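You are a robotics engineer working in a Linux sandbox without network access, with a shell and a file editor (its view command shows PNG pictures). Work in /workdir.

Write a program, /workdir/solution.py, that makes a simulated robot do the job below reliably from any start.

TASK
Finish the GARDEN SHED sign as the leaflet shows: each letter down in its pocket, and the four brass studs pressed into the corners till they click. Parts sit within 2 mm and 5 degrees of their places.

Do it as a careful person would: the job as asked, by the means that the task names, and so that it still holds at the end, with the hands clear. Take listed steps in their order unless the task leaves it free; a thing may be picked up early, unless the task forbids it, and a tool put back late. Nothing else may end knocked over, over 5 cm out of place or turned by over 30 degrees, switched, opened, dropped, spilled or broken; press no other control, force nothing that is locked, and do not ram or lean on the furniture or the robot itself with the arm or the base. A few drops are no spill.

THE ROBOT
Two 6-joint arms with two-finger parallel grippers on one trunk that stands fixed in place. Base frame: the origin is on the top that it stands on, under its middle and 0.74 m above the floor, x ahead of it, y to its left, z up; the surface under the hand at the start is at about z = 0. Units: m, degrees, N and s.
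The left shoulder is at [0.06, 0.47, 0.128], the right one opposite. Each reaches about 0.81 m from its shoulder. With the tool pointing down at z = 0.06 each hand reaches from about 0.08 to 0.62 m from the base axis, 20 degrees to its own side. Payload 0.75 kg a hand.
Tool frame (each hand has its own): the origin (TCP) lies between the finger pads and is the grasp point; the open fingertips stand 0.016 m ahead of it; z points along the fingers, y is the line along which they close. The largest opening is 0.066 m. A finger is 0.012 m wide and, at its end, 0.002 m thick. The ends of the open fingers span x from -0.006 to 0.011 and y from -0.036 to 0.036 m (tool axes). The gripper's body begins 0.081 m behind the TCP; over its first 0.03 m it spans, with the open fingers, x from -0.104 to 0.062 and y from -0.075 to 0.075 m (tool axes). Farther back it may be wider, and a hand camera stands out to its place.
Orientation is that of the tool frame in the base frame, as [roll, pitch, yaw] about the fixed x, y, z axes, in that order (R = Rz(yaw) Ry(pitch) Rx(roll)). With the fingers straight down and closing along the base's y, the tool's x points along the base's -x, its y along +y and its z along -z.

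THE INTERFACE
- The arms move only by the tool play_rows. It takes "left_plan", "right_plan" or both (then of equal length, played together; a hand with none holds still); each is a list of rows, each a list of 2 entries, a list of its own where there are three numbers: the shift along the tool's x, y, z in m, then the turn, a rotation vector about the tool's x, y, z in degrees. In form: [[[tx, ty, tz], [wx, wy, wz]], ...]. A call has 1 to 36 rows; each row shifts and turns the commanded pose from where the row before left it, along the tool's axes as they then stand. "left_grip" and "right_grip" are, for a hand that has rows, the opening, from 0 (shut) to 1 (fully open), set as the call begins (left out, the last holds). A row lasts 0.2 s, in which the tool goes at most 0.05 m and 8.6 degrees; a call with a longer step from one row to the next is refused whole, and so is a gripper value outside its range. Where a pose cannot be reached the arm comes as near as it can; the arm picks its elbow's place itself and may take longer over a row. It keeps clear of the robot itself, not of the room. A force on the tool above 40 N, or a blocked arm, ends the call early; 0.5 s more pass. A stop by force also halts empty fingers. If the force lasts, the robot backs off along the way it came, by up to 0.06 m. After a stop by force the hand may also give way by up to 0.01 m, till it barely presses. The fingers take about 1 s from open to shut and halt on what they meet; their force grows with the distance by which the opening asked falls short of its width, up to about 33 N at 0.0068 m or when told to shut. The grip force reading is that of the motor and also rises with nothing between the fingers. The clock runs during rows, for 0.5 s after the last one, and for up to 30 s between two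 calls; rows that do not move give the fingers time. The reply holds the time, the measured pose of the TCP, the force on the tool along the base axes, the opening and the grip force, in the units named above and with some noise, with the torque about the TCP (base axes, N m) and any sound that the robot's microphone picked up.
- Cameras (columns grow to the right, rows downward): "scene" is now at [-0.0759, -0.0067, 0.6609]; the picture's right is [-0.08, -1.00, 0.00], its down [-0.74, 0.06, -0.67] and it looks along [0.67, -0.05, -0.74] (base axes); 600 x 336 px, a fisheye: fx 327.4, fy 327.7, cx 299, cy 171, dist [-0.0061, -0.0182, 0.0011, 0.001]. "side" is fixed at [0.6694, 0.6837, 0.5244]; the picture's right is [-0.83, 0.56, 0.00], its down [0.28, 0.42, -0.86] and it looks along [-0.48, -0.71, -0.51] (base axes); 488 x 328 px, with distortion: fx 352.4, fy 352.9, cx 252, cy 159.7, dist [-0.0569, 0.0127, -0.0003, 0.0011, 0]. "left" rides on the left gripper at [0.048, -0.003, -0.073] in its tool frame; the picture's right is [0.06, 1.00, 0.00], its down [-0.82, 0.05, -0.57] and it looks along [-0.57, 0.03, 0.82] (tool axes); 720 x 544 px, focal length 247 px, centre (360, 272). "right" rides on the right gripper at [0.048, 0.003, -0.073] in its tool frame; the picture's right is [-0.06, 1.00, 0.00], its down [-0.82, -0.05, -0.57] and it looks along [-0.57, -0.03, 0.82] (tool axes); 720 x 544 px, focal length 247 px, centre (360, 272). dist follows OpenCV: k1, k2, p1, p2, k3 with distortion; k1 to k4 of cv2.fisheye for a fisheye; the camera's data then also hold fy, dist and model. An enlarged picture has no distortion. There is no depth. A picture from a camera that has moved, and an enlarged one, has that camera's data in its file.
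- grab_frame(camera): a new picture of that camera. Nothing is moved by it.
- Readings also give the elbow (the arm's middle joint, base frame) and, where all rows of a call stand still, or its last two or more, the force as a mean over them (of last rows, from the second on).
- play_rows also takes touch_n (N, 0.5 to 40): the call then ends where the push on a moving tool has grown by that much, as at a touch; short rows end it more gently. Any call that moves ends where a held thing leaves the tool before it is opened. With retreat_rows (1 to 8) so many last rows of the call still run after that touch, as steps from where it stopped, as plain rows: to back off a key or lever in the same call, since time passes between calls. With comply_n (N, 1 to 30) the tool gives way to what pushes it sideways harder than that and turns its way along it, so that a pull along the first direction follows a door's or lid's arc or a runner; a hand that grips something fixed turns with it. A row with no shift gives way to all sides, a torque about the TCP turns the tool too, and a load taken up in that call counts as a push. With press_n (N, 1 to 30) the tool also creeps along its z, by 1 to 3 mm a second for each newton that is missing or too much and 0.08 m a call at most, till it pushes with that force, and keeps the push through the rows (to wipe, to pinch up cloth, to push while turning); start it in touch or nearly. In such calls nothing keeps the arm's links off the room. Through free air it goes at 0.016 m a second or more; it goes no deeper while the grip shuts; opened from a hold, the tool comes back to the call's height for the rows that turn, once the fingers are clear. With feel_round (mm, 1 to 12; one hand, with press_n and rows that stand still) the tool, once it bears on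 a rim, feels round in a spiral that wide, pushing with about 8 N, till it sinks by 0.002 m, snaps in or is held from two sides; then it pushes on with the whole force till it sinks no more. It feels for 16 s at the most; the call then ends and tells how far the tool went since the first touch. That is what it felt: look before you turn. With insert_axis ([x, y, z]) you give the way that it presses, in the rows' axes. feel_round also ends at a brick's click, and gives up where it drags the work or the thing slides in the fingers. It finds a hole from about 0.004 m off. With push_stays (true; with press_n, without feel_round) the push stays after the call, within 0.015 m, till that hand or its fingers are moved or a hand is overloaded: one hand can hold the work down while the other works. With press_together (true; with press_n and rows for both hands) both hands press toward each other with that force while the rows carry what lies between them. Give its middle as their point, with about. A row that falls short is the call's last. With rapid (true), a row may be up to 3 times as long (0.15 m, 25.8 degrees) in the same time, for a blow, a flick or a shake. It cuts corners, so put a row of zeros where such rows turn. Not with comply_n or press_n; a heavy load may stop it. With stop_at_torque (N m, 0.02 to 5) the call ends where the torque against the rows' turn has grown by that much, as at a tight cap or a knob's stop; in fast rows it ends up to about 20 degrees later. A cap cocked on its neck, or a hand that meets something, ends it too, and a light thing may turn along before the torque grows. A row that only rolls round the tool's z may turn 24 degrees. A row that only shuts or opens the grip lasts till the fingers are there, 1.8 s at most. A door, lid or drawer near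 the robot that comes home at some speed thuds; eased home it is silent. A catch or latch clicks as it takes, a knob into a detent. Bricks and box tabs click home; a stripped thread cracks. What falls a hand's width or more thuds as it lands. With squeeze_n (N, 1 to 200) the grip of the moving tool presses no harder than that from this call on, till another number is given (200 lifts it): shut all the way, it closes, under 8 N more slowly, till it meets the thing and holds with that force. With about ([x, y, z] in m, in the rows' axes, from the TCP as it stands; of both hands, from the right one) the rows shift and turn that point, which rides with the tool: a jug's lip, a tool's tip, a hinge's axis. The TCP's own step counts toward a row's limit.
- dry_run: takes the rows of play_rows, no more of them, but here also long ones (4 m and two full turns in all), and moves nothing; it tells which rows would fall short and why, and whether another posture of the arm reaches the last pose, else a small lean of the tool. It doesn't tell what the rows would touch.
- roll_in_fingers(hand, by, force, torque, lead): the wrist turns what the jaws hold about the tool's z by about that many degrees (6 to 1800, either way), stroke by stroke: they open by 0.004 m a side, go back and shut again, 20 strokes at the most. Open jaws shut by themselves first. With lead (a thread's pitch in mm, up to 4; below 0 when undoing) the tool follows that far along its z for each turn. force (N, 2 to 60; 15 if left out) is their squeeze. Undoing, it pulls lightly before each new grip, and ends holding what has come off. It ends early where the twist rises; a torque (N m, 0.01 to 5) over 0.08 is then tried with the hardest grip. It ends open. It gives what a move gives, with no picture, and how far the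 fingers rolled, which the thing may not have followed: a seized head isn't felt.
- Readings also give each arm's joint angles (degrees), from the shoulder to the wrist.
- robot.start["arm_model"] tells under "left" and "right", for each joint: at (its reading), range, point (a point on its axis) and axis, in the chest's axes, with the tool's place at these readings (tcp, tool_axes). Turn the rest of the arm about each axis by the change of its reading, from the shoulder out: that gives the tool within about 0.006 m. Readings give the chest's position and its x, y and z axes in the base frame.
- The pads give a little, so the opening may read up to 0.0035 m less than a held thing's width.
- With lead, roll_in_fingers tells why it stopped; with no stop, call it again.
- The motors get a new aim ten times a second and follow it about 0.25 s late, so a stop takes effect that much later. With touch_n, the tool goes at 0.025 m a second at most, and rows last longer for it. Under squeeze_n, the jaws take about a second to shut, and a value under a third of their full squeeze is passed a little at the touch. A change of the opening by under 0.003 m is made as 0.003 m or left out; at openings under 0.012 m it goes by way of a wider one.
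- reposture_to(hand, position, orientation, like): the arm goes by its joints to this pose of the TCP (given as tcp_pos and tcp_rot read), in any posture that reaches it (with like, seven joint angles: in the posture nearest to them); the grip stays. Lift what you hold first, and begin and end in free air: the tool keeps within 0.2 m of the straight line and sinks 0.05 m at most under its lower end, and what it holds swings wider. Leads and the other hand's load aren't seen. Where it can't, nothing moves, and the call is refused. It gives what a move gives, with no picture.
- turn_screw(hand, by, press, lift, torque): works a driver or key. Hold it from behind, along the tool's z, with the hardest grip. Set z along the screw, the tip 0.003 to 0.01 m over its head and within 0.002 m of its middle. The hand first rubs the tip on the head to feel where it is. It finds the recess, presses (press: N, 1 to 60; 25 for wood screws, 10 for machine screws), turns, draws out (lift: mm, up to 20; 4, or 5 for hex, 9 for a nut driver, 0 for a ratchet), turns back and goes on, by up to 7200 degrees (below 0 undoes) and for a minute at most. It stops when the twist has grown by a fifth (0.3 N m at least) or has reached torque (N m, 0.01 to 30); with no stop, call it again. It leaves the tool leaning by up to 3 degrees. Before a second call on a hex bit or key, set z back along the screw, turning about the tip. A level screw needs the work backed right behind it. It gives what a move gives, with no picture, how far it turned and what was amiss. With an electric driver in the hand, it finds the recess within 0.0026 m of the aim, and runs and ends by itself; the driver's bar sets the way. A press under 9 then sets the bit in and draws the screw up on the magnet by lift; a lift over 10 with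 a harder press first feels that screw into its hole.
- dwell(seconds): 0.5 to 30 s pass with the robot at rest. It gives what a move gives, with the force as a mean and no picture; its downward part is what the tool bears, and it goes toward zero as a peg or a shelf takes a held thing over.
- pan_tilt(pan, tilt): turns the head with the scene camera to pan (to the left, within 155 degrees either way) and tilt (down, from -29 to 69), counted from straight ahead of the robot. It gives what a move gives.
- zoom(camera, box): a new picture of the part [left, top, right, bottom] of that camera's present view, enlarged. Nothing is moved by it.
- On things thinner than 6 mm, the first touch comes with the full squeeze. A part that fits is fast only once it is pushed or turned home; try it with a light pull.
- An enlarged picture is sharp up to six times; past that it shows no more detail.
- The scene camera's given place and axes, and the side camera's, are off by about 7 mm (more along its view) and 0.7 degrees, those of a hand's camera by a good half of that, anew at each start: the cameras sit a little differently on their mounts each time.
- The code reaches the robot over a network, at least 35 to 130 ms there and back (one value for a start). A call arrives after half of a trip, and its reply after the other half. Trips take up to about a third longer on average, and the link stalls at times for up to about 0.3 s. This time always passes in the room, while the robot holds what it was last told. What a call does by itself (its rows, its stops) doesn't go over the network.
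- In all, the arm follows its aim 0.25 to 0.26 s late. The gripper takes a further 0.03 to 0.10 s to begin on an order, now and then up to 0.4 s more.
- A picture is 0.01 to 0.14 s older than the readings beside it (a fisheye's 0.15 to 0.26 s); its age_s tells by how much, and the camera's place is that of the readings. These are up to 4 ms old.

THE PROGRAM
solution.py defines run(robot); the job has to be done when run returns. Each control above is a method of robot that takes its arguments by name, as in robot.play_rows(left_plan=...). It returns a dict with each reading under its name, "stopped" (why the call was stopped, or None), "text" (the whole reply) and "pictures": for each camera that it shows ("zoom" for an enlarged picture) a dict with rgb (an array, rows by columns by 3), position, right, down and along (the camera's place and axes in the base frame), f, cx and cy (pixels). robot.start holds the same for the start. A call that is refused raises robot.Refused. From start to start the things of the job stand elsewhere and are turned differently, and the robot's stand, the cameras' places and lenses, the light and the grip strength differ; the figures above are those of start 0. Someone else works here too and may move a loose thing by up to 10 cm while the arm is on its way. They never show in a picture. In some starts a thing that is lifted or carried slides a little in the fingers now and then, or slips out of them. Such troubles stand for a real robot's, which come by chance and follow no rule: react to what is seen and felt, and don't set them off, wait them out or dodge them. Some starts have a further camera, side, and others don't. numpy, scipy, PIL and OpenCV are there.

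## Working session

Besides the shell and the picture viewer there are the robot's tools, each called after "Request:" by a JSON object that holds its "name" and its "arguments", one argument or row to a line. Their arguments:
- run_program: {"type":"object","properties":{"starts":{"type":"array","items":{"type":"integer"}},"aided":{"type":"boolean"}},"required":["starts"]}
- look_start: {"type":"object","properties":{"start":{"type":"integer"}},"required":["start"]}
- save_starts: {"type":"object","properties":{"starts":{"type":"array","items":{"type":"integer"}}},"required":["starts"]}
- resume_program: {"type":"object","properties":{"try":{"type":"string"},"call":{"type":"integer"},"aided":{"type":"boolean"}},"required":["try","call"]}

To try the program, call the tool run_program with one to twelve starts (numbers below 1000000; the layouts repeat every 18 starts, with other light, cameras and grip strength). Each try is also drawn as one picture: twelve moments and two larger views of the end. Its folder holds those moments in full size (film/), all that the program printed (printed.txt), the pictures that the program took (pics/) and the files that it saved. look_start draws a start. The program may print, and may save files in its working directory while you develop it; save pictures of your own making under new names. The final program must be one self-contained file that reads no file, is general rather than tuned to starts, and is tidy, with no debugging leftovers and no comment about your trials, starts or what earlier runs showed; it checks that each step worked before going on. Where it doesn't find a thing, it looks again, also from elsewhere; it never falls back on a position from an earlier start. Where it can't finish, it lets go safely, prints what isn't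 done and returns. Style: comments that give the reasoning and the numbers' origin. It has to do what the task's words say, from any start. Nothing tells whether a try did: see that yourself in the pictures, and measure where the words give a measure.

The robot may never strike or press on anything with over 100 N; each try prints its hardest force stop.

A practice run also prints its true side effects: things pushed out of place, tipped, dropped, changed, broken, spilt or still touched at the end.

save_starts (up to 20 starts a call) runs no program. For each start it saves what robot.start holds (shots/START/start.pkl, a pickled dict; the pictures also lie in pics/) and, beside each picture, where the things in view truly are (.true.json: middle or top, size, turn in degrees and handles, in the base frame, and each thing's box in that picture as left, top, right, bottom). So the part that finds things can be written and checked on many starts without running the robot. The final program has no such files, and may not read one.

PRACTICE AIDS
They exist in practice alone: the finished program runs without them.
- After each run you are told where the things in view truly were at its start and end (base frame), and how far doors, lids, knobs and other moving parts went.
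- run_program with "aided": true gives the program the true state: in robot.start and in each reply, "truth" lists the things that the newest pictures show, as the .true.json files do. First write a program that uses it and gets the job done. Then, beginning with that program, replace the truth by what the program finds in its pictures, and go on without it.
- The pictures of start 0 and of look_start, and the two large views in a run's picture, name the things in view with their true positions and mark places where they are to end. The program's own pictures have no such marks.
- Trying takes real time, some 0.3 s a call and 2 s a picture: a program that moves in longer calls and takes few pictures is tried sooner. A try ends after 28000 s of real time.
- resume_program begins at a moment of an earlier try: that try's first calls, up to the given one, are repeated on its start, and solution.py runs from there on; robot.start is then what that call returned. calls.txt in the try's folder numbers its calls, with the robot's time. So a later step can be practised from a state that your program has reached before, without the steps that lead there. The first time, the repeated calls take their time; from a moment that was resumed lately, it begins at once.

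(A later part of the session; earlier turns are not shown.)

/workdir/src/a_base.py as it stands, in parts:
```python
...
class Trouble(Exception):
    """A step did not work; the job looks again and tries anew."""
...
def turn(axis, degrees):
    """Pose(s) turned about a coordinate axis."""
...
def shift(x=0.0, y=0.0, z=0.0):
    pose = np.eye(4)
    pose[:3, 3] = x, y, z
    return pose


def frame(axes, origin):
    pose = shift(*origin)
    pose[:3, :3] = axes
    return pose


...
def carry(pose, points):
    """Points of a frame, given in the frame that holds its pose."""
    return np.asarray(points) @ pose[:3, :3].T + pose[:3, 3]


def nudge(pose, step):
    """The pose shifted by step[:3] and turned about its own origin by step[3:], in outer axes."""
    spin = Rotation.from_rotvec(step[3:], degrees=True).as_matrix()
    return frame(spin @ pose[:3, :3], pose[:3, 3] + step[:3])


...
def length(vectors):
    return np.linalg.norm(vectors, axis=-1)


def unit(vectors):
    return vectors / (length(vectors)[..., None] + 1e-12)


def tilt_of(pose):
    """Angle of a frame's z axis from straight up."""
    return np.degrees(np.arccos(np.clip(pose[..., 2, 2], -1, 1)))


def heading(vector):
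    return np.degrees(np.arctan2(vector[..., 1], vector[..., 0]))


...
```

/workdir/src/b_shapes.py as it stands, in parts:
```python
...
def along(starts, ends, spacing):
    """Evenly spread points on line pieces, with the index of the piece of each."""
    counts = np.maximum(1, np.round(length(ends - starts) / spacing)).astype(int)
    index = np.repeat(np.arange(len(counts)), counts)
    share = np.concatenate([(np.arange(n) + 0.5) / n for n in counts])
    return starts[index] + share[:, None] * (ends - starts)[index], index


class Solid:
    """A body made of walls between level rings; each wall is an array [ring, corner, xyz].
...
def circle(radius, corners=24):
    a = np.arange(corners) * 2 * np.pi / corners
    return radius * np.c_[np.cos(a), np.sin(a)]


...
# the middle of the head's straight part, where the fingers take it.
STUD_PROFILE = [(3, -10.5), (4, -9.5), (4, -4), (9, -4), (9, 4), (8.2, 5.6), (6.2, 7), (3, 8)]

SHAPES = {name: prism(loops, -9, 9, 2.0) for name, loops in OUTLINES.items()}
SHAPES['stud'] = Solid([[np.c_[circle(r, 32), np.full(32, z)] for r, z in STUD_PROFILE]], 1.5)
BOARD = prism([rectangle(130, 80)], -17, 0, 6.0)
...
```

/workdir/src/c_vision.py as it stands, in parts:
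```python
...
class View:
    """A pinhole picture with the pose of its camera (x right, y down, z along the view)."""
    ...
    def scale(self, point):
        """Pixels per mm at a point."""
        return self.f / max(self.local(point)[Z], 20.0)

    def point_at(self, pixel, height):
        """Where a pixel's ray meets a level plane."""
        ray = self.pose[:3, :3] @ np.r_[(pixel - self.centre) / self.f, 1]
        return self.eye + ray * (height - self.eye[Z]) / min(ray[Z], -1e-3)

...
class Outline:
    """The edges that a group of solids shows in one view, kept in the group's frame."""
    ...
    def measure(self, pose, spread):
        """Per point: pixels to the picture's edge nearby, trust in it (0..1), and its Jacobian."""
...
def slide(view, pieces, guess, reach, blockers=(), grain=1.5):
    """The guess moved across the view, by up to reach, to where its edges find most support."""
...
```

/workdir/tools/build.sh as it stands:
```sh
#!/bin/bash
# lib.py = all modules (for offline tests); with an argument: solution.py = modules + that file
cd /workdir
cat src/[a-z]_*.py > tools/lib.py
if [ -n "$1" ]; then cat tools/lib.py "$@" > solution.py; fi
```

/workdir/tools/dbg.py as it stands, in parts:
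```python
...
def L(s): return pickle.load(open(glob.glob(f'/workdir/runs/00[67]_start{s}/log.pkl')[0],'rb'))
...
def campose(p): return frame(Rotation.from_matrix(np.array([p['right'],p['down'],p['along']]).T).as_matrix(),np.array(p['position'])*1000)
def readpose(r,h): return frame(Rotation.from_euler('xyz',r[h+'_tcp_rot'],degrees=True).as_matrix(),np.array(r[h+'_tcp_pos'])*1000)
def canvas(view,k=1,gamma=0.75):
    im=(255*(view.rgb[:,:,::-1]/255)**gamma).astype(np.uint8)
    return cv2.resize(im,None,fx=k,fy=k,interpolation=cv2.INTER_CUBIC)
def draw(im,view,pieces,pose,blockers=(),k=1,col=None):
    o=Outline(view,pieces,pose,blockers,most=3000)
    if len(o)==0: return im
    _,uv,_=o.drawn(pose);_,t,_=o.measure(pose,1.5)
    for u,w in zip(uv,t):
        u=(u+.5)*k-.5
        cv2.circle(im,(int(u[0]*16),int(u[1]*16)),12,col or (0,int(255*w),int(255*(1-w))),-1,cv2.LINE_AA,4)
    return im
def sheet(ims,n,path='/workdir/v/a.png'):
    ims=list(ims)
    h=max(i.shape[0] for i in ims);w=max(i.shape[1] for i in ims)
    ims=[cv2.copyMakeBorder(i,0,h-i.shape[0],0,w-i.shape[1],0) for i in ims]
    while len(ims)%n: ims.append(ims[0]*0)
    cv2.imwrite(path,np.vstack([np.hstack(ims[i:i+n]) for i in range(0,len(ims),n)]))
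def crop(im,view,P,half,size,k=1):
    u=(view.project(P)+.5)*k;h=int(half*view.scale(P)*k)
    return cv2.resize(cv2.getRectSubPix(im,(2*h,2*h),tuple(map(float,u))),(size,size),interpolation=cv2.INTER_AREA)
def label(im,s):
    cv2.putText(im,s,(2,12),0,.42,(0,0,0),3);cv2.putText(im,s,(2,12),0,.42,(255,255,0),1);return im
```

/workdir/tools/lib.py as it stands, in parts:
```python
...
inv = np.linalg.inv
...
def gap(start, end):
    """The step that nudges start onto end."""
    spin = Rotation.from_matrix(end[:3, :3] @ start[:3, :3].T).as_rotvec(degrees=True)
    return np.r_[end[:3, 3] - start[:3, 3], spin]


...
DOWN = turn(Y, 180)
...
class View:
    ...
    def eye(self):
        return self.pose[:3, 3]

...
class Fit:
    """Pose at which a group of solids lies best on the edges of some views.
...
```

View /workdir/v/a.png

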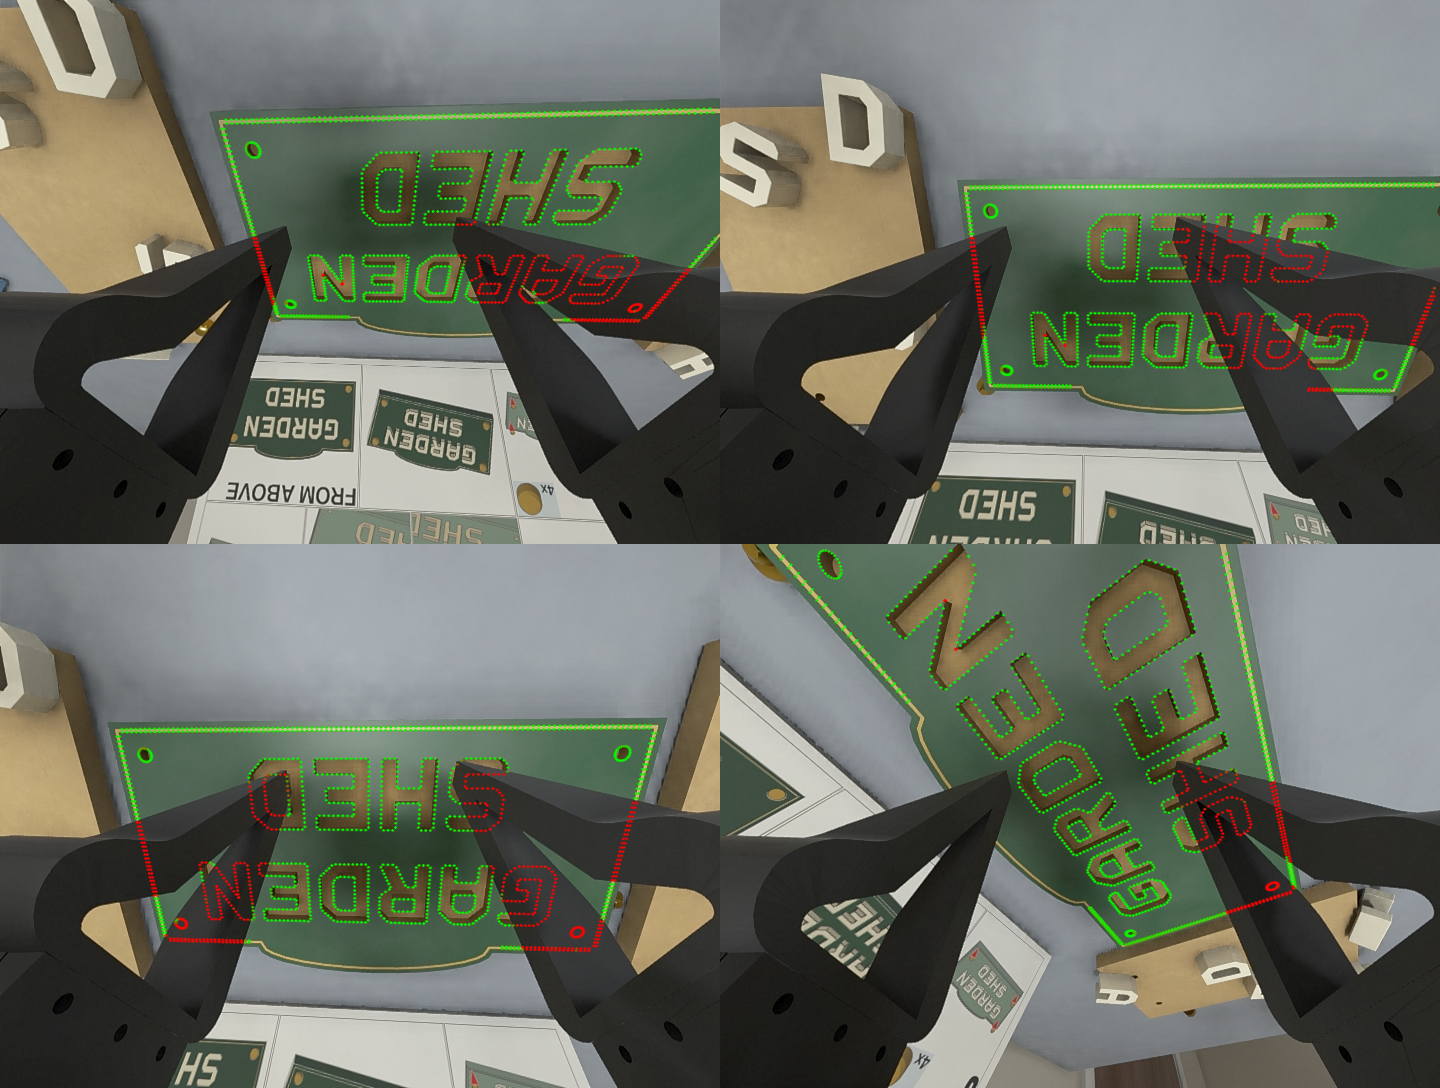

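```bash
cd /workdir && cat > tools/shapefit.py <<'E'
from dbg import *
from scipy.optimize import least_squares
def bundle(make,x0,sx,groups,doubt,slack=1.0,rounds=4,most=200):
    """make(x,arg)->pieces ; groups: list of dict(views=[(view,arg,rel)],guess,pose) ; the corners move linearly with x"""
    x=np.array(x0,float)
    for it in range(rounds):
        n=len(x);H=np.diag(1/np.square(sx));g=H@(x0-x);sc=[]
        for G in groups:
            A=np.zeros((n+6,n+6));b=np.zeros(n+6);pr=np.diag(1/np.square(G.get('doubt',doubt),dtype=float))
            for k in range(4):
                A[:]=0;b[:]=0;A[n:,n:]=pr;b[n:]=pr@gap(G['pose'],G['guess'])
                if k==0:
                    cache=[]
                    for view,arg in G['views']:
                        P=make(x,arg);o=Outline(view,P,G['pose'],most=most)
                        # derivative of each sample: barycentric on the nearest wall edge
                        C=np.vstack([carry(pl,s.corners) for s,pl in P])
                        dC=np.stack([np.vstack([carry(pl,s.corners) for s,pl in make(x+0.01*np.eye(n)[i],arg)])-C for i in range(n)],-1)/0.01 if (id(make),arg,it) not in memo else memo[id(make),arg,it]
                        memo[id(make),arg,it]=dC
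                        d=C[None]-o.points[:,None];s=(d*o.tangents[:,None]).sum(2);off=length(d-s[...,None]*o.tangents[:,None])
                        ia=np.where((off<1e-3)&(s<0),s,-1e9).argmax(1);ib=np.where((off<1e-3)&(s>0),s,1e9).argmin(1);r=np.arange(len(o))
                        w=(s[r,ib]/(s[r,ib]-s[r,ia]))[:,None,None]
                        cache.append((o,w*dC[ia]+(1-w)*dC[ib]))
                for o,dP in cache:
                    sp=max(1.2,slack*o.view.scale(G['pose'][:3,3])*0.6**(it+k/2))
                    off,t,J=o.measure(G['pose'],sp)
                    J=np.c_[np.einsum('pi,pik->pk',J[:,:3]@G['pose'][:3,:3],dP),J];W=J.T*(t/(t+.2)/(4*sp**2))
                    A+=W@J;b+=W@off
                G['pose']=nudge(G['pose'],np.linalg.solve(A[n:,n:],b[n:])) if k<3 else G['pose']
            S=A[:n,n:]@inv(A[n:,n:]);H+=A[:n,:n]-S@A[n:,:n];g+=b[:n]-S@b[n:];G['A']=A;G['b']=b;sc.append(t.mean())
        dx=np.linalg.solve(H,g);x=x+dx
        for G in groups: G['pose']=nudge(G['pose'],np.linalg.solve(G['A'][n:,n:],G['b'][n:]-G['A'][n:,:n]@dx))
        print(x,'score',np.mean(sc).round(2),np.min(sc).round(2))
    print('sd',np.sqrt(np.diag(inv(H))))
    return x
memo={}
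E
cat > tools/t.py <<'E'
from shapefit import *
import functools
@functools.lru_cache(None)
def fing(x):
    x0,x1,yt,t,xa,xb,ya,yb,yc=x
    return Solid([[[(xa,ya,-20),(xb,ya,-20),(xb,yb,-20),(xa,yc,-20)],[(x0,yt,16),(x1,yt,16),(x1,yt+t,16),(x0,yt+t,16)]]],1.0)
@functools.lru_cache(None)
def fing2(x):
    x0,x1,yt,t,xa,xb,ya,yb,yc=x
    return Solid([[[(xa,-yc,-20),(xb,-yb,-20),(xb,-ya,-20),(xa,-ya,-20)],[(x0,-yt-t,16),(x1,-yt-t,16),(x1,-yt,16),(x0,-yt,16)]]],1.0)
class Tip:
    def __init__(s,sol): s.s=sol;s.corners=sol.corners;s.radius=sol.radius;s.hides=sol.hides
    def edges(s,eye):
        p,t,c=s.s.edges(eye);k=p[:,2]>-14;return p[k],t[k],c[k]
def make(x,w): return [(Tip(fing(tuple(x))),shift(0,w/2)),(Tip(fing2(tuple(x))),shift(0,-w/2))]
x0=np.array([0.5,9,-1,2,-14,16.5,3,19,12.])
groups=[]
def toolview(l,h): return View(l['pic'],inv(readpose(l['read'],h))@campose(l['pic']))
G=[l for l in pickle.load(open('runs/005_start0/log.pkl','rb')) if l['tag']=='fing' and l['pic']['f']>300][1:]
groups.append(dict(views=[(toolview(l,'right'),round(l['read']['right_opening']*1000,1)) for l in G],h='right'))
for s in range(18,36):
    for l in L(s):
        if l['tag']=='fing': groups.append(dict(views=[(toolview(l,l['cam']),round(l['read'][l['cam']+'_opening']*1000,1))],h=l['cam']))
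for G in groups:
    v,w=G['views'][-1];G['guess']=np.eye(4)
    T,_=slide(v,make(x0,w),np.eye(4),12,grain=1)
    G['pose']=Fit([v],make(x0,w),np.eye(4),[3,3,3,.4,.4,.4],2,start=T).pose
x=bundle(make,x0,np.ones(9)*3,groups,[2.5,2.5,2.5,.3,.3,.3],1.0,6)
for h in('left','right'):
    D=np.array([gap(np.eye(4),G['pose']) for G in groups if G['h']==h]);print(h,D.mean(0),D.std(0))
print(np.array([gap(np.eye(4),G['pose']) for G in groups])[:12])
sheet([draw(canvas(G['views'][-1][0],gamma=.5),G['views'][-1][0],make(x,G['views'][-1][1]),G['pose'])[120:400] for G in groups[:8]],2)
E
python tools/t.py
```

```text
[ -1.19   8.75  -0.25   0.77 -14.76  15.42   3.55  18.76  12.  ] score 0.83 0.74
[ -1.57   8.56  -0.1    1.01 -14.8   15.27   3.64  18.7   12.  ] score 0.9 0.8
[ -1.69   8.4   -0.04   1.38 -14.73  15.31   3.62  18.29  12.  ] score 0.88 0.67
[ -1.72   8.35  -0.02   1.48 -14.68  15.34   3.59  18.15  12.  ] score 0.88 0.65
[ -1.73   8.34  -0.02   1.5  -14.66  15.35   3.58  18.12  12.  ] score 0.88 0.68
[ -1.73   8.34  -0.02   1.51 -14.65  15.35   3.58  18.11  12.  ] score 0.88 0.68
sd [0.4  0.4  0.05 0.07 0.45 0.4  0.1  0.28 3.  ]
left [-0.38 -0.88  0.33  0.07  0.01  0.04] [2.71 2.1  3.71 0.14 0.1  0.19]
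right [ 0.19 -2.31  0.23 -0.07 -0.01 -0.08] [2.79 1.93 3.68 0.22 0.11 0.2 ]
[[-0.02  2.54  1.55 -0.64 -0.   -0.19]
 [ 0.69  0.73  0.81  0.1   0.06  0.06]
 [-1.4   0.93  1.28 -0.27  0.14  0.  ]
 [-2.99  0.54  2.97  0.04 -0.06  0.09]
 [ 4.99 -2.75 -6.07 -0.29 -0.08  0.25]
 [ 3.55  2.04  0.37  0.14 -0.08 -0.19]
 [ 1.78 -0.53  0.14 -0.21  0.12 -0.39]
 [ 2.76 -0.89 -0.86  0.19  0.08  0.01]
 [-4.43 -3.48  1.99  0.14  0.   -0.45]
 [-2.09 -4.12 -2.   -0.    0.23  0.25]
 [ 0.16 -2.42  6.26  0.1  -0.01 -0.15]
 [-3.87 -2.84  8.41 -0.02  0.16 -0.05]]
```

View /workdir/v/a.png

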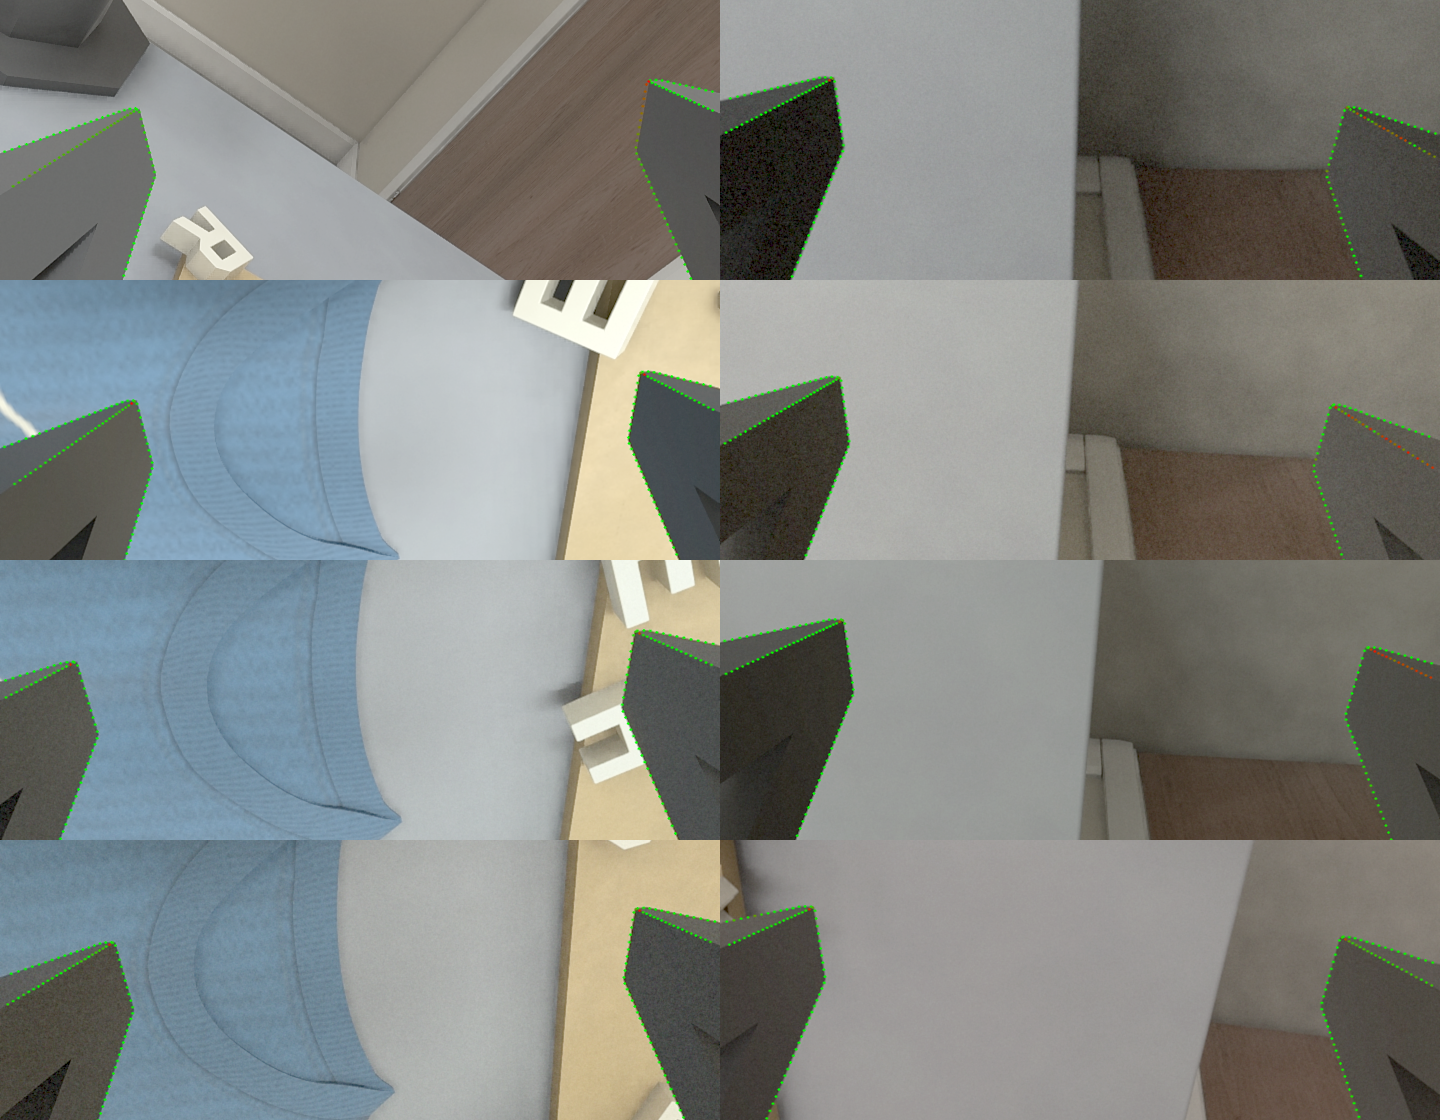

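```bash
cd /workdir && python - <<'E'
s=open('src/b_shapes.py').read()
s+='''

def finger(side, rings, spacing):
    """One finger (side +1 or -1) from rings of (z, x from, x to, inner y, outer y), fingers shut."""
    wall = [[(x0, y0, z), (x1, y0, z), (x1, y1, z), (x0, y1, z)] for z, x0, x1, y0, y1 in rings]
    return Solid([np.array(wall)[:, ::side] * [1, side, 1]], spacing)


# Fingers in the tool frame, measured in the hand cameras' pictures: the wedge at the end exactly,
# the whole finger with 1 mm to spare, as something that hides what lies behind it.
TIP_Z, TIP_X = 16.0, 3.3
TIP_RINGS = [(-20, -14.65, 15.35, 3.6, 18.1), (TIP_Z, -1.7, 8.3, 0, 1.5)]
FINGER_RINGS = [(-70, -34, 34, 6, 30), (-44, -24.5, 33, 5, 30), (-36, -21.5, 19.5, 4.4, 26.5),
                (TIP_Z + 1, -2.2, 9, -0.8, 2)]
TIPS = {side: finger(side, TIP_RINGS, 1.0) for side in (1, -1)}
FINGERS = {side: finger(side, FINGER_RINGS, 4.0) for side in (1, -1)}
WIDEST = 66.0


def jaws(shapes, opening, tool=np.eye(4)):
    return [(solid, tool @ shift(y=side * opening / 2)) for side, solid in shapes.items()]

'''
open('src/b_shapes.py','w').write(s)
E
tools/build.sh; cat > tools/t.py <<'E'
from shapefit import *
import functools
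def prof(x):
    pr,pl,ch,R,h1,r2,h2,r3,h3,r4,h4=x
    return [(pr-ch,-4-pl),(pr,-4-pl+ch),(pr,-4),(R,-4),(R,h1),(r2,h2),(r3,h3),(r4,h4)]
@functools.lru_cache(None)
def sol(x): return Solid([[np.c_[circle(r, 32), np.full(32, z)] for r, z in prof(x)]], 1.5)
def make(x,a): return [(sol(tuple(x)),np.eye(4))]
x0=np.array([4,6.5,1,9,4,8.2,5.6,6.2,7,3,8.])
P=make(x0,0);groups=[];t0=time.time()
for s in range(18,36):
    for a in L(s):
        th=a['tag']
        if isinstance(th,dict) and 'stud' in th['name']:
            v=View(a['pic'],campose(a['pic']));c=np.array(th['centre'])*1000;H=[]
            lg=np.log(cv2.GaussianBlur(v.rgb,(0,0),2)+10);g=lg[...,1]-lg[...,2];k=v.scale(c)
            r=cv2.GaussianBlur(g,(0,0),4*k)-cv2.GaussianBlur(g,(0,0),10*k);u=np.array(np.unravel_index(r.argmax(),r.shape)[::-1])
            c=v.point_at(u,c[2]+1)
            for yaw in ([0] if th['tilt'] in(0,180) else range(0,360,20)):
                T=shift(*c)@turn(Z,yaw)@turn(Y,th['tilt']);H.append(slide(v,P,T,6,grain=.6))
            H.sort(key=lambda h:-h[1])
            F=[Fit([v],P,T,[5,5,5,1.5,1.5,15],1) for T,_ in H[:5]];f=max(F,key=lambda f:(f.score-.4)*f.count)
            groups.append(dict(views=[(v,0)],guess=f.pose,pose=f.pose,tag=f"{s} t{th['tilt']} {f.score:.2f}"))
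print(time.time()-t0)
x=bundle(make,x0,np.array([1,1,1,.03,1,.5,.5,.5,.5,.5,.5]),groups,[5,5,4,1.5,1.5,10],0.5,5)
print(np.array(prof(x)))
pickle.dump([(G['tag'],G['pose']) for G in groups],open('v/studs.pkl','wb'))
sheet([label(crop(draw(canvas(G['views'][0][0]),G['views'][0][0],make(x,0),G['pose']),G['views'][0][0],G['pose'][:3,3],14,170),G['tag']) for G in groups[:60]],10)
E
python tools/t.py
```

```text
8.103636741638184
[4.01 6.55 1.02 8.96 3.96 8.15 5.73 6.3  7.14 2.82 8.01] score 0.8 0.39
[4.02 6.57 1.03 8.97 3.93 8.11 5.79 6.32 7.17 2.94 8.03] score 0.81 0.4
[4.02 6.58 1.04 8.96 3.93 8.13 5.78 6.31 7.18 2.94 8.01] score 0.81 0.4
[4.02 6.57 1.04 8.97 3.92 8.13 5.79 6.3  7.21 2.95 8.03] score 0.81 0.4
[4.02 6.58 1.05 8.97 3.9  8.14 5.78 6.25 7.23 2.94 8.02] score 0.81 0.41
sd [0.02 0.05 0.02 0.02 0.11 0.1  0.16 0.28 0.16 0.44 0.1 ]
[[  2.98 -10.58]
 [  4.02  -9.53]
 [  4.02  -4.  ]
 [  8.97  -4.  ]
 [  8.97   3.9 ]
 [  8.14   5.78]
 [  6.25   7.23]
 [  2.94   8.02]]
```

View /workdir/v/a.png

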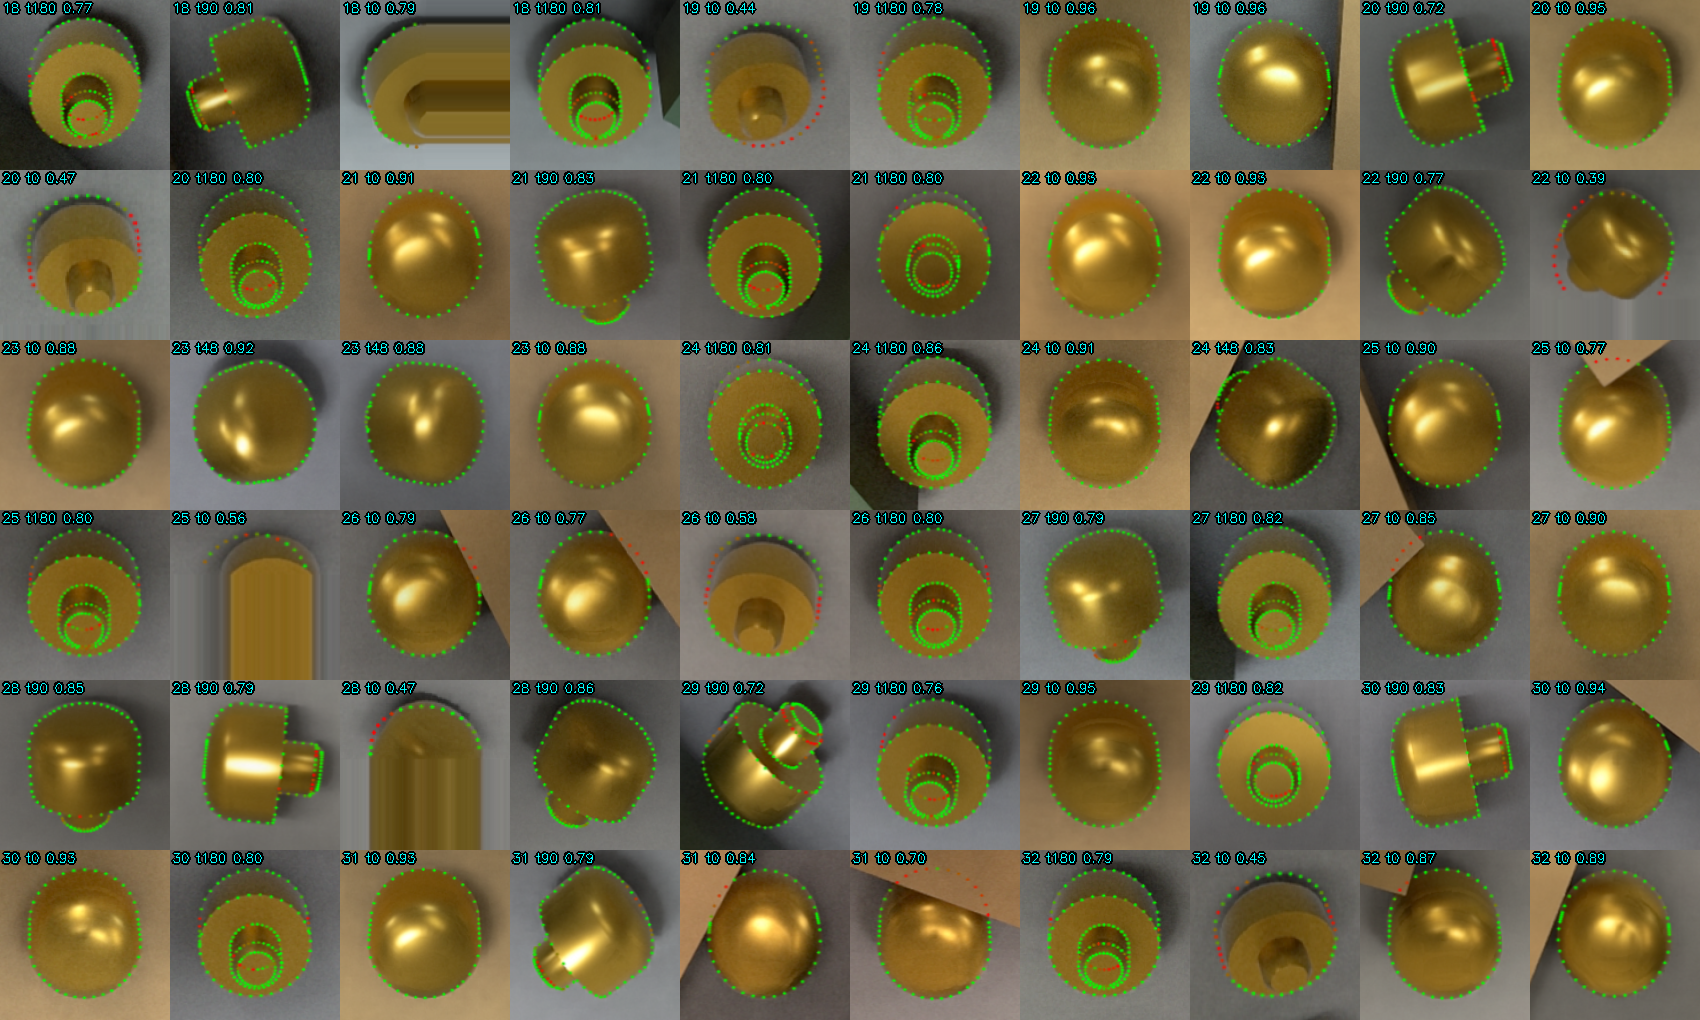

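```bash
cd /workdir && python - <<'E'
s=open('src/b_shapes.py').read()
s=s.replace("""    counts = np.maximum(1, np.round(length(ends - starts) / spacing)).astype(int)
""","""    counts = np.diff(np.round(np.cumsum(length(ends - starts)) / spacing), prepend=0).astype(int)
""").replace("""    share = np.concatenate([(np.arange(n) + 0.5) / n for n in counts])""","""    share = np.concatenate([(np.arange(n) + 0.5) / max(n, 1) for n in counts])""")
s=s.replace("[(3, -10.5), (4, -9.5), (4, -4), (9, -4), (9, 4), (8.2, 5.6), (6.2, 7), (3, 8)]","[(3, -10.5), (4, -9.5), (4, -4), (9, -4), (9, 3.9), (8.15, 5.8), (6.25, 7.2), (3, 8)]")
s=s.replace("for r, z in STUD_PROFILE]], 1.5)","for r, z in STUD_PROFILE]], 1.0)")
open('src/b_shapes.py','w').write(s)
E
cat > src/d_arm.py <<'E'

# ---------------------------------------------------------------- the arms

# Links as in robot.start["arm_model"]: shoulder to elbow (forward, up), forearm, wrist to TCP.
UPPER_ARM, FOREARM, HAND = (59.5, 300.0), 300.0, 200.0
# Joints: waist, shoulder, elbow, forearm roll, wrist pitch, wrist roll. The ranges are the
# model's less a margin; they also keep off the stretched elbow and the straight wrist.
LOWEST = np.array([-150, -95, 24, -120, 14, -168.0])
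HIGHEST = np.array([150, 67, 165, 120, 122, 168.0])
# A joint stays put until its command leads it by this much (friction against a soft servo).
DEAD_BAND = np.array([0.2, 0.85, 0.5, 0.3, 0.3, 0.25])


def forward(shoulder, joints):
    q = np.moveaxis(np.asarray(joints, float), -1, 0)
    return (shift(*shoulder) @ turn(Z, q[0]) @ turn(Y, q[1]) @ shift(UPPER_ARM[0], 0, UPPER_ARM[1])
            @ turn(Y, q[2]) @ shift(z=FOREARM) @ turn(Z, q[3]) @ turn(Y, q[4]) @ turn(Z, q[5]) @ shift(z=HAND))


def inverse(shoulder, pose):
    """Joint angles, elbow up, for tool pose(s); out of reach the elbow comes out stretched."""
    wrist = pose[..., :3, 3] - HAND * pose[..., :3, 2] - shoulder
    upper, skew = np.hypot(*UPPER_ARM), np.arctan2(*UPPER_ARM)
    bend = np.arccos(np.clip(((wrist ** 2).sum(-1) - upper ** 2 - FOREARM ** 2) / (2 * upper * FOREARM), -1, 1))
    lean = (np.arctan2(length(wrist[..., :2]), wrist[..., Z])
            - np.arctan2(FOREARM * np.sin(bend), upper + FOREARM * np.cos(bend)))
    waist = heading(wrist)
    m = turn(Y, -np.degrees(lean + bend)) @ turn(Z, -waist) @ pose
    return np.stack([waist, np.degrees(lean - skew), np.degrees(bend + skew), heading(m[..., :2, 2]),
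                     tilt_of(m), heading(m[..., 2, :2] * [-1, 1])], -1)


def camera_pose(picture):
    axes = np.array([picture['right'], picture['down'], picture['along']]).T
    return frame(Rotation.from_matrix(axes).as_matrix(), 1000 * np.array(picture['position']))


class Drive:
    """Moves one arm so that its readings, not its commands, end up where they are wanted."""

    def __init__(self, robot, name):
        self.robot, self.name = robot, name
        model = robot.start['arm_model'][name]
        self.shoulder = 1000 * (np.array(model['point'][1]) + robot.start['chest position'])
        self.note(robot.start)
        self.command = self.joints
        # Command minus reading at which each joint starts to move down (row 0) and up (row 1).
        self.leads = np.array([-DEAD_BAND, DEAD_BAND])

    def note(self, reply):
        self.reply = reply
        axes = Rotation.from_euler('xyz', reply[self.name + '_tcp_rot'], degrees=True).as_matrix()
        self.reading = frame(axes, 1000 * np.array(reply[self.name + '_tcp_pos']))
        self.joints = inverse(self.shoulder, self.reading)
        self.opening = 1000 * reply[self.name + '_opening']

    def send(self, commands, opening=None, **options):
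        """Play commanded joint angles, one to a row (more where a row would be too long)."""
        rows = []
        last = forward(self.shoulder, self.command)
        for pose in forward(self.shoulder, commands):
            step = gap(last, pose)
            count = int(max(length(step[:3]) / 49, length(step[3:]) / 8.5)) + 1
            for _ in range(count):
                rows.append([(step[:3] @ last[:3, :3] / 1000 / count).tolist(), (step[3:] @ last[:3, :3] / count).tolist()])
                last = nudge(last, step / count)
        if opening is not None:
            options[self.name + '_grip'] = float(np.clip(opening / WIDEST, 0, 1))
        self.command = np.array(commands[-1])
        for first in range(0, len(rows), 36):
            self.note(self.robot.play_rows(**{self.name + '_plan': rows[first:first + 36]}, **options))
            if self.reply['stopped']:
                self.command = self.joints
                raise Trouble(f'the {self.name} arm was stopped: {self.reply["stopped"]}')

    def follow(self, path, free=True, **options):
        """Lead the readings along a path of joint angles; in free air, learn the leads anew."""
        lead, last, commands = self.command - self.joints, self.joints, []
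        way = np.zeros(6)
        for joints in path:
            moving = abs(joints - last) > 0.012
            way = np.where(moving, np.sign(joints - last), way)
            lead = np.where(moving, np.where(way > 0, self.leads[1], self.leads[0]), lead)
            last = np.where(moving, joints, last)
            commands.append(last + lead)
        self.send(commands, **options)
        if free:
            missed = np.where(way != 0, last - self.joints, 0)
            self.leads += missed * np.where([way < 0, way > 0], 1.0, 0.5)

E
cat > tools/x1.py <<'E'

import pickle,time
def run(robot):
    np.set_printoptions(precision=2,suppress=True,linewidth=200)
    A={h:Drive(robot,h) for h in('left','right')};log=[];ctl=[]
    def go(a,T,speed=30,**kw):
        q0=a.joints;q1=inverse(a.shoulder,T);d=gap(a.reading,T)
        n=int(1.5*max(length(d[:3])/speed,abs(q1-q0).max()/7))+1
        s=(1-np.cos(np.pi*np.arange(1,n+1)/n))/2
        P=forward(a.shoulder,q0+s[:,None]*(q1-q0));P[:,:3,3]=a.reading[:3,3]+s[:,None]*d[:3]
        c0=a.command
        a.follow(inverse(a.shoulder,P),**kw)
        ctl.append(dict(h=a.name,q0=q0,c0=c0,want=q1,cmd=a.command,got=a.joints,err=gap(T,a.reading),n=n,leads=a.leads.copy(),raw=a.reply[a.name+'_joint angles']))
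        if 'reach' in a.reply['text']: print(a.reply['text'][:300])
    park={h:shift(250,s*520,250)@DOWN for h,s in(('left',1),('right',-1))}
    for h in A: go(A[h],park[h])
    robot.pan_tilt(pan=0,tilt=56)
    r=robot.zoom(camera='scene',box=[215,85,385,255]);log.append(dict(tag='scene',pic=r['pictures']['zoom'],truth=r['truth']))
    tr=r['truth'];pl=np.array([t for t in (tr['things'] if isinstance(tr,dict) else tr) if 'plaque' in t['name']][0]['centre'])*1000
    rng=np.random.default_rng(1)
    for h,s in(('left',1),('right',-1)):
        a=A[h];k=0
        go(a,shift(300,s*150,200)@DOWN)
        log.append(dict(tag='fing',h=h,pic=robot.zoom(camera=h,box=[240,150,480,331])['pictures']['zoom'],read=a.reading,w=a.opening))
        while k<14:
            p=np.r_[pl[:2]+rng.uniform([-150,-60],[80,230])*[1,s],rng.uniform(100,160)]
            T=shift(*p)@frame(Rotation.from_rotvec(np.r_[rng.normal(0,14,2),0],degrees=True).as_matrix(),(0,0,0))@turn(Z,rng.uniform(-180,180))@DOWN
            q=inverse(a.shoulder,T)
            if (q<LOWEST).any() or (q>HIGHEST).any() or tilt_of(T)<150 or T[0,3]-150*T[0,2]>480 or T[0,3]-150*T[0,2]<170: continue
            eye=carry(T,[48,0,-73]);v=unit(np.r_[pl[:2],27]-eye)@T[:3,:3]
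            if v@[-.3,0,.95]<0.6: continue
            k+=1
            for i in range(3): go(a,T)
            log.append(dict(tag='pl',h=h,pic=robot.grab_frame(camera=h)['pictures'][h],read=a.reading,w=a.opening,cmd=a.command))
            if k%4==0:
                for size in (0.5,1,0.3):
                    T=nudge(T,np.r_[rng.normal(0,size,3),rng.normal(0,size/2,3)])
                    for i in range(3): go(a,T)
                    log.append(dict(tag='fine',h=h,pic=robot.grab_frame(camera=h)['pictures'][h],read=a.reading,w=a.opening,cmd=a.command))
        go(a,shift(300,s*150,200)@DOWN);go(a,park[h])
    pickle.dump((log,ctl),open('log.pkl','wb'))
E
tools/build.sh tools/x1.py
```

```text
(no output)
```

Request:
{"name": "run_program", "arguments": {
  "starts": [36,37,38],
  "aided": true
}}

```text
start 36: the program ran to its end; ended at 327 s after 207 calls; force stops 0; side effects: none; picture: runs/008_start36/film.png
truly, at the start (base frame, m): shed plaque middle [0.39, -0.055, 0.014], turned -90.0 degrees; cut g letter middle [0.398, -0.289, 0.026], turned 163.0 degrees; cut a letter middle [0.503, 0.186, 0.026], turned 51.0 degrees; cut r letter middle [0.258, 0.298, 0.026], turned -117.0 degrees; cut d letter middle [0.265, -0.276, 0.026], turned 81.0 degrees; cut e letter middle [0.344, 0.26, 0.026], turned -112.0 degrees; cut n letter middle [0.24, 0.2, 0.018], turned 166.0 degrees; cut s letter middle [0.288, -0.352, 0.026], turned -121.0 degrees; cut h letter middle [0.518, -0.387, 0.023], turned 116.0 degrees; cut e letter middle [0.294, -0.431, 0.019], turned 164.0 degrees; cut d letter middle [0.382, 0.193, 0.026], turned -92.0 degrees; brass corner stud middle [0.455, 0.327, 0.009], turned -179.0 degrees; brass corner stud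 middle [0.425, 0.126, 0.009], turned 171.0 degrees; brass corner stud middle [0.48, -0.3, 0.02], turned -90.0 degrees; brass corner stud middle [0.471, -0.229, 0.009], turned 28.0 degrees; letter board middle [0.38, 0.23, 0.009], turned -90.0 degrees
truly, at the end (base frame, m): shed plaque middle [0.39, -0.055, 0.014], turned -90.0 degrees; cut g letter middle [0.398, -0.289, 0.026], turned 163.0 degrees; cut a letter middle [0.503, 0.186, 0.026], turned 51.0 degrees; cut r letter middle [0.258, 0.298, 0.026], turned -117.0 degrees; cut d letter middle [0.265, -0.276, 0.026], turned 81.0 degrees; cut e letter middle [0.344, 0.26, 0.026], turned -112.0 degrees; cut n letter middle [0.24, 0.2, 0.018], turned 166.0 degrees; cut s letter middle [0.288, -0.352, 0.026], turned -121.0 degrees; cut h letter middle [0.518, -0.387, 0.023], turned 116.0 degrees; cut e letter middle [0.294, -0.431, 0.019], turned 164.0 degrees; cut d letter middle [0.382, 0.193, 0.026], turned -92.0 degrees; brass corner stud middle [0.455, 0.327, 0.009], turned -179.0 degrees; brass corner stud middle [0.48, -0.3, 0.02], turned -90.0 degrees; brass corner stud middle [0.471, -0.229, 0.009], turned 28.0 degrees; blue t-shirt middle [0.36, -0.707, 0.011], its own corners (two of the hem, then the upper outer ends) [[0.315, -0.55, 0.009], [0.407, -0.549, 0.01], [0.46, -0.652, 0.01], [0.259, -0.652, 0.01]], the middle of its top edge [0.36, -0.524, 0.002], 29% lying open; spelling board middle [0.38, -0.34, 0.009], turned -90.0 degrees

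start 37: the program ran to its end; ended at 276 s after 200 calls; force stops 0; side effects: none; picture: runs/008_start37/film.png
truly, at the start (base frame, m): shed plaque middle [0.345, -0.057, 0.014], turned 18.0 degrees; cut g letter middle [0.386, -0.277, 0.026], turned 17.0 degrees; cut a letter middle [0.367, 0.297, 0.026], turned 10.0 degrees; cut r letter middle [0.268, 0.306, 0.026], turned -18.0 degrees; cut d letter middle [0.432, -0.34, 0.026], turned -96.0 degrees; cut e letter middle [0.418, 0.155, 0.026], turned 109.0 degrees; cut n letter middle [0.327, 0.2, 0.026], turned 115.0 degrees; cut s letter middle [0.26, -0.275, 0.026], turned 148.0 degrees; cut h letter middle [0.372, -0.405, 0.026], turned 25.0 degrees; cut e letter middle [0.3, -0.401, 0.026], turned 21.0 degrees; cut d letter middle [0.477, 0.203, 0.026], turned -2.0 degrees; brass corner stud middle [0.48, 0.27, 0.02], turned -90.0 degrees; brass corner stud middle [0.546, 0.296, 0.009], turned 56.0 degrees; brass corner stud middle [0.48, -0.3, 0.02], turned -90.0 degrees; letter board middle [0.38, 0.23, 0.009], turned -90.0 degrees; spelling board middle [0.38, -0.34, 0.009], turned -90.0 degrees
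truly, at the end (base frame, m): shed plaque middle [0.345, -0.057, 0.014], turned 18.0 degrees; cut g letter middle [0.386, -0.277, 0.026], turned 17.0 degrees; cut a letter middle [0.367, 0.297, 0.026], turned 10.0 degrees; cut r letter middle [0.268, 0.306, 0.026], turned -18.0 degrees; cut d letter middle [0.432, -0.34, 0.026], turned -96.0 degrees; cut e letter middle [0.418, 0.155, 0.026], turned 109.0 degrees; cut n letter middle [0.327, 0.2, 0.026], turned 115.0 degrees; cut s letter middle [0.26, -0.275, 0.026], turned 148.0 degrees; cut h letter middle [0.372, -0.405, 0.026], turned 25.0 degrees; cut e letter middle [0.3, -0.401, 0.026], turned 21.0 degrees; cut d letter middle [0.477, 0.203, 0.026], turned -2.0 degrees; brass corner stud middle [0.48, 0.27, 0.02], turned -90.0 degrees; brass corner stud middle [0.546, 0.296, 0.009], turned 56.0 degrees; brass corner stud middle [0.48, -0.3, 0.02], turned -90.0 degrees; brass corner stud middle [0.496, -0.43, 0.009], turned -122.0 degrees; blue t-shirt middle [0.36, -0.707, 0.011], its own corners (two of the hem, then the upper outer ends) [[0.315, -0.55, 0.009], [0.407, -0.549, 0.01], [0.46, -0.652, 0.01], [0.259, -0.652, 0.01]], the middle of its top edge [0.36, -0.524, 0.002], 29% lying open

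start 38: the program ran to its end; ended at 325 s after 208 calls; force stops 0; side effects: none; picture: runs/008_start38/film.png
truly, at the start (base frame, m): shed plaque middle [0.36, -0.101, 0.014], turned 5.0 degrees; cut g letter middle [0.497, -0.433, 0.017], turned 90.0 degrees; cut a letter middle [0.339, 0.294, 0.026], turned 176.0 degrees; cut r letter middle [0.269, 0.318, 0.022], turned -41.0 degrees; cut d letter middle [0.429, -0.291, 0.026], turned -148.0 degrees; cut e letter middle [0.261, 0.235, 0.026], turned -61.0 degrees; cut n letter middle [0.244, 0.143, 0.021], turned -43.0 degrees; cut s letter middle [0.285, -0.403, 0.026], turned -124.0 degrees; cut h letter middle [0.297, -0.238, 0.017], turned -67.0 degrees; cut e letter middle [0.466, -0.364, 0.026], turned 65.0 degrees; cut d letter middle [0.432, 0.23, 0.026], turned -104.0 degrees; brass corner stud middle [0.489, 0.359, 0.009], turned -172.0 degrees; brass corner stud middle [0.48, 0.19, 0.02], turned -90.0 degrees; brass corner stud middle [0.48, -0.3, 0.02], turned -90.0 degrees; brass corner stud middle [0.542, -0.263, 0.009], turned -69.0 degrees; letter board middle [0.38, 0.23, 0.009], turned -90.0 degrees
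truly, at the end (base frame, m): shed plaque middle [0.36, -0.101, 0.014], turned 5.0 degrees; cut g letter middle [0.497, -0.433, 0.017], turned 90.0 degrees; cut a letter middle [0.339, 0.294, 0.026], turned 176.0 degrees; cut r letter middle [0.269, 0.318, 0.022], turned -41.0 degrees; cut d letter middle [0.429, -0.291, 0.026], turned -148.0 degrees; cut e letter middle [0.261, 0.235, 0.026], turned -61.0 degrees; cut n letter middle [0.244, 0.143, 0.021], turned -43.0 degrees; cut s letter middle [0.285, -0.403, 0.026], turned -124.0 degrees; cut h letter middle [0.297, -0.238, 0.017], turned -67.0 degrees; cut e letter middle [0.466, -0.364, 0.026], turned 65.0 degrees; cut d letter middle [0.432, 0.23, 0.026], turned -104.0 degrees; brass corner stud middle [0.489, 0.359, 0.009], turned -172.0 degrees; brass corner stud middle [0.48, 0.19, 0.02], turned -90.0 degrees; brass corner stud middle [0.48, -0.3, 0.02], turned -90.0 degrees; brass corner stud middle [0.542, -0.263, 0.009], turned -69.0 degrees; blue t-shirt middle [0.36, -0.707, 0.011], its own corners (two of the hem, then the upper outer ends) [[0.315, -0.55, 0.009], [0.407, -0.549, 0.01], [0.46, -0.652, 0.01], [0.259, -0.652, 0.01]], the middle of its top edge [0.36, -0.524, 0.002], 29% lying open
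```

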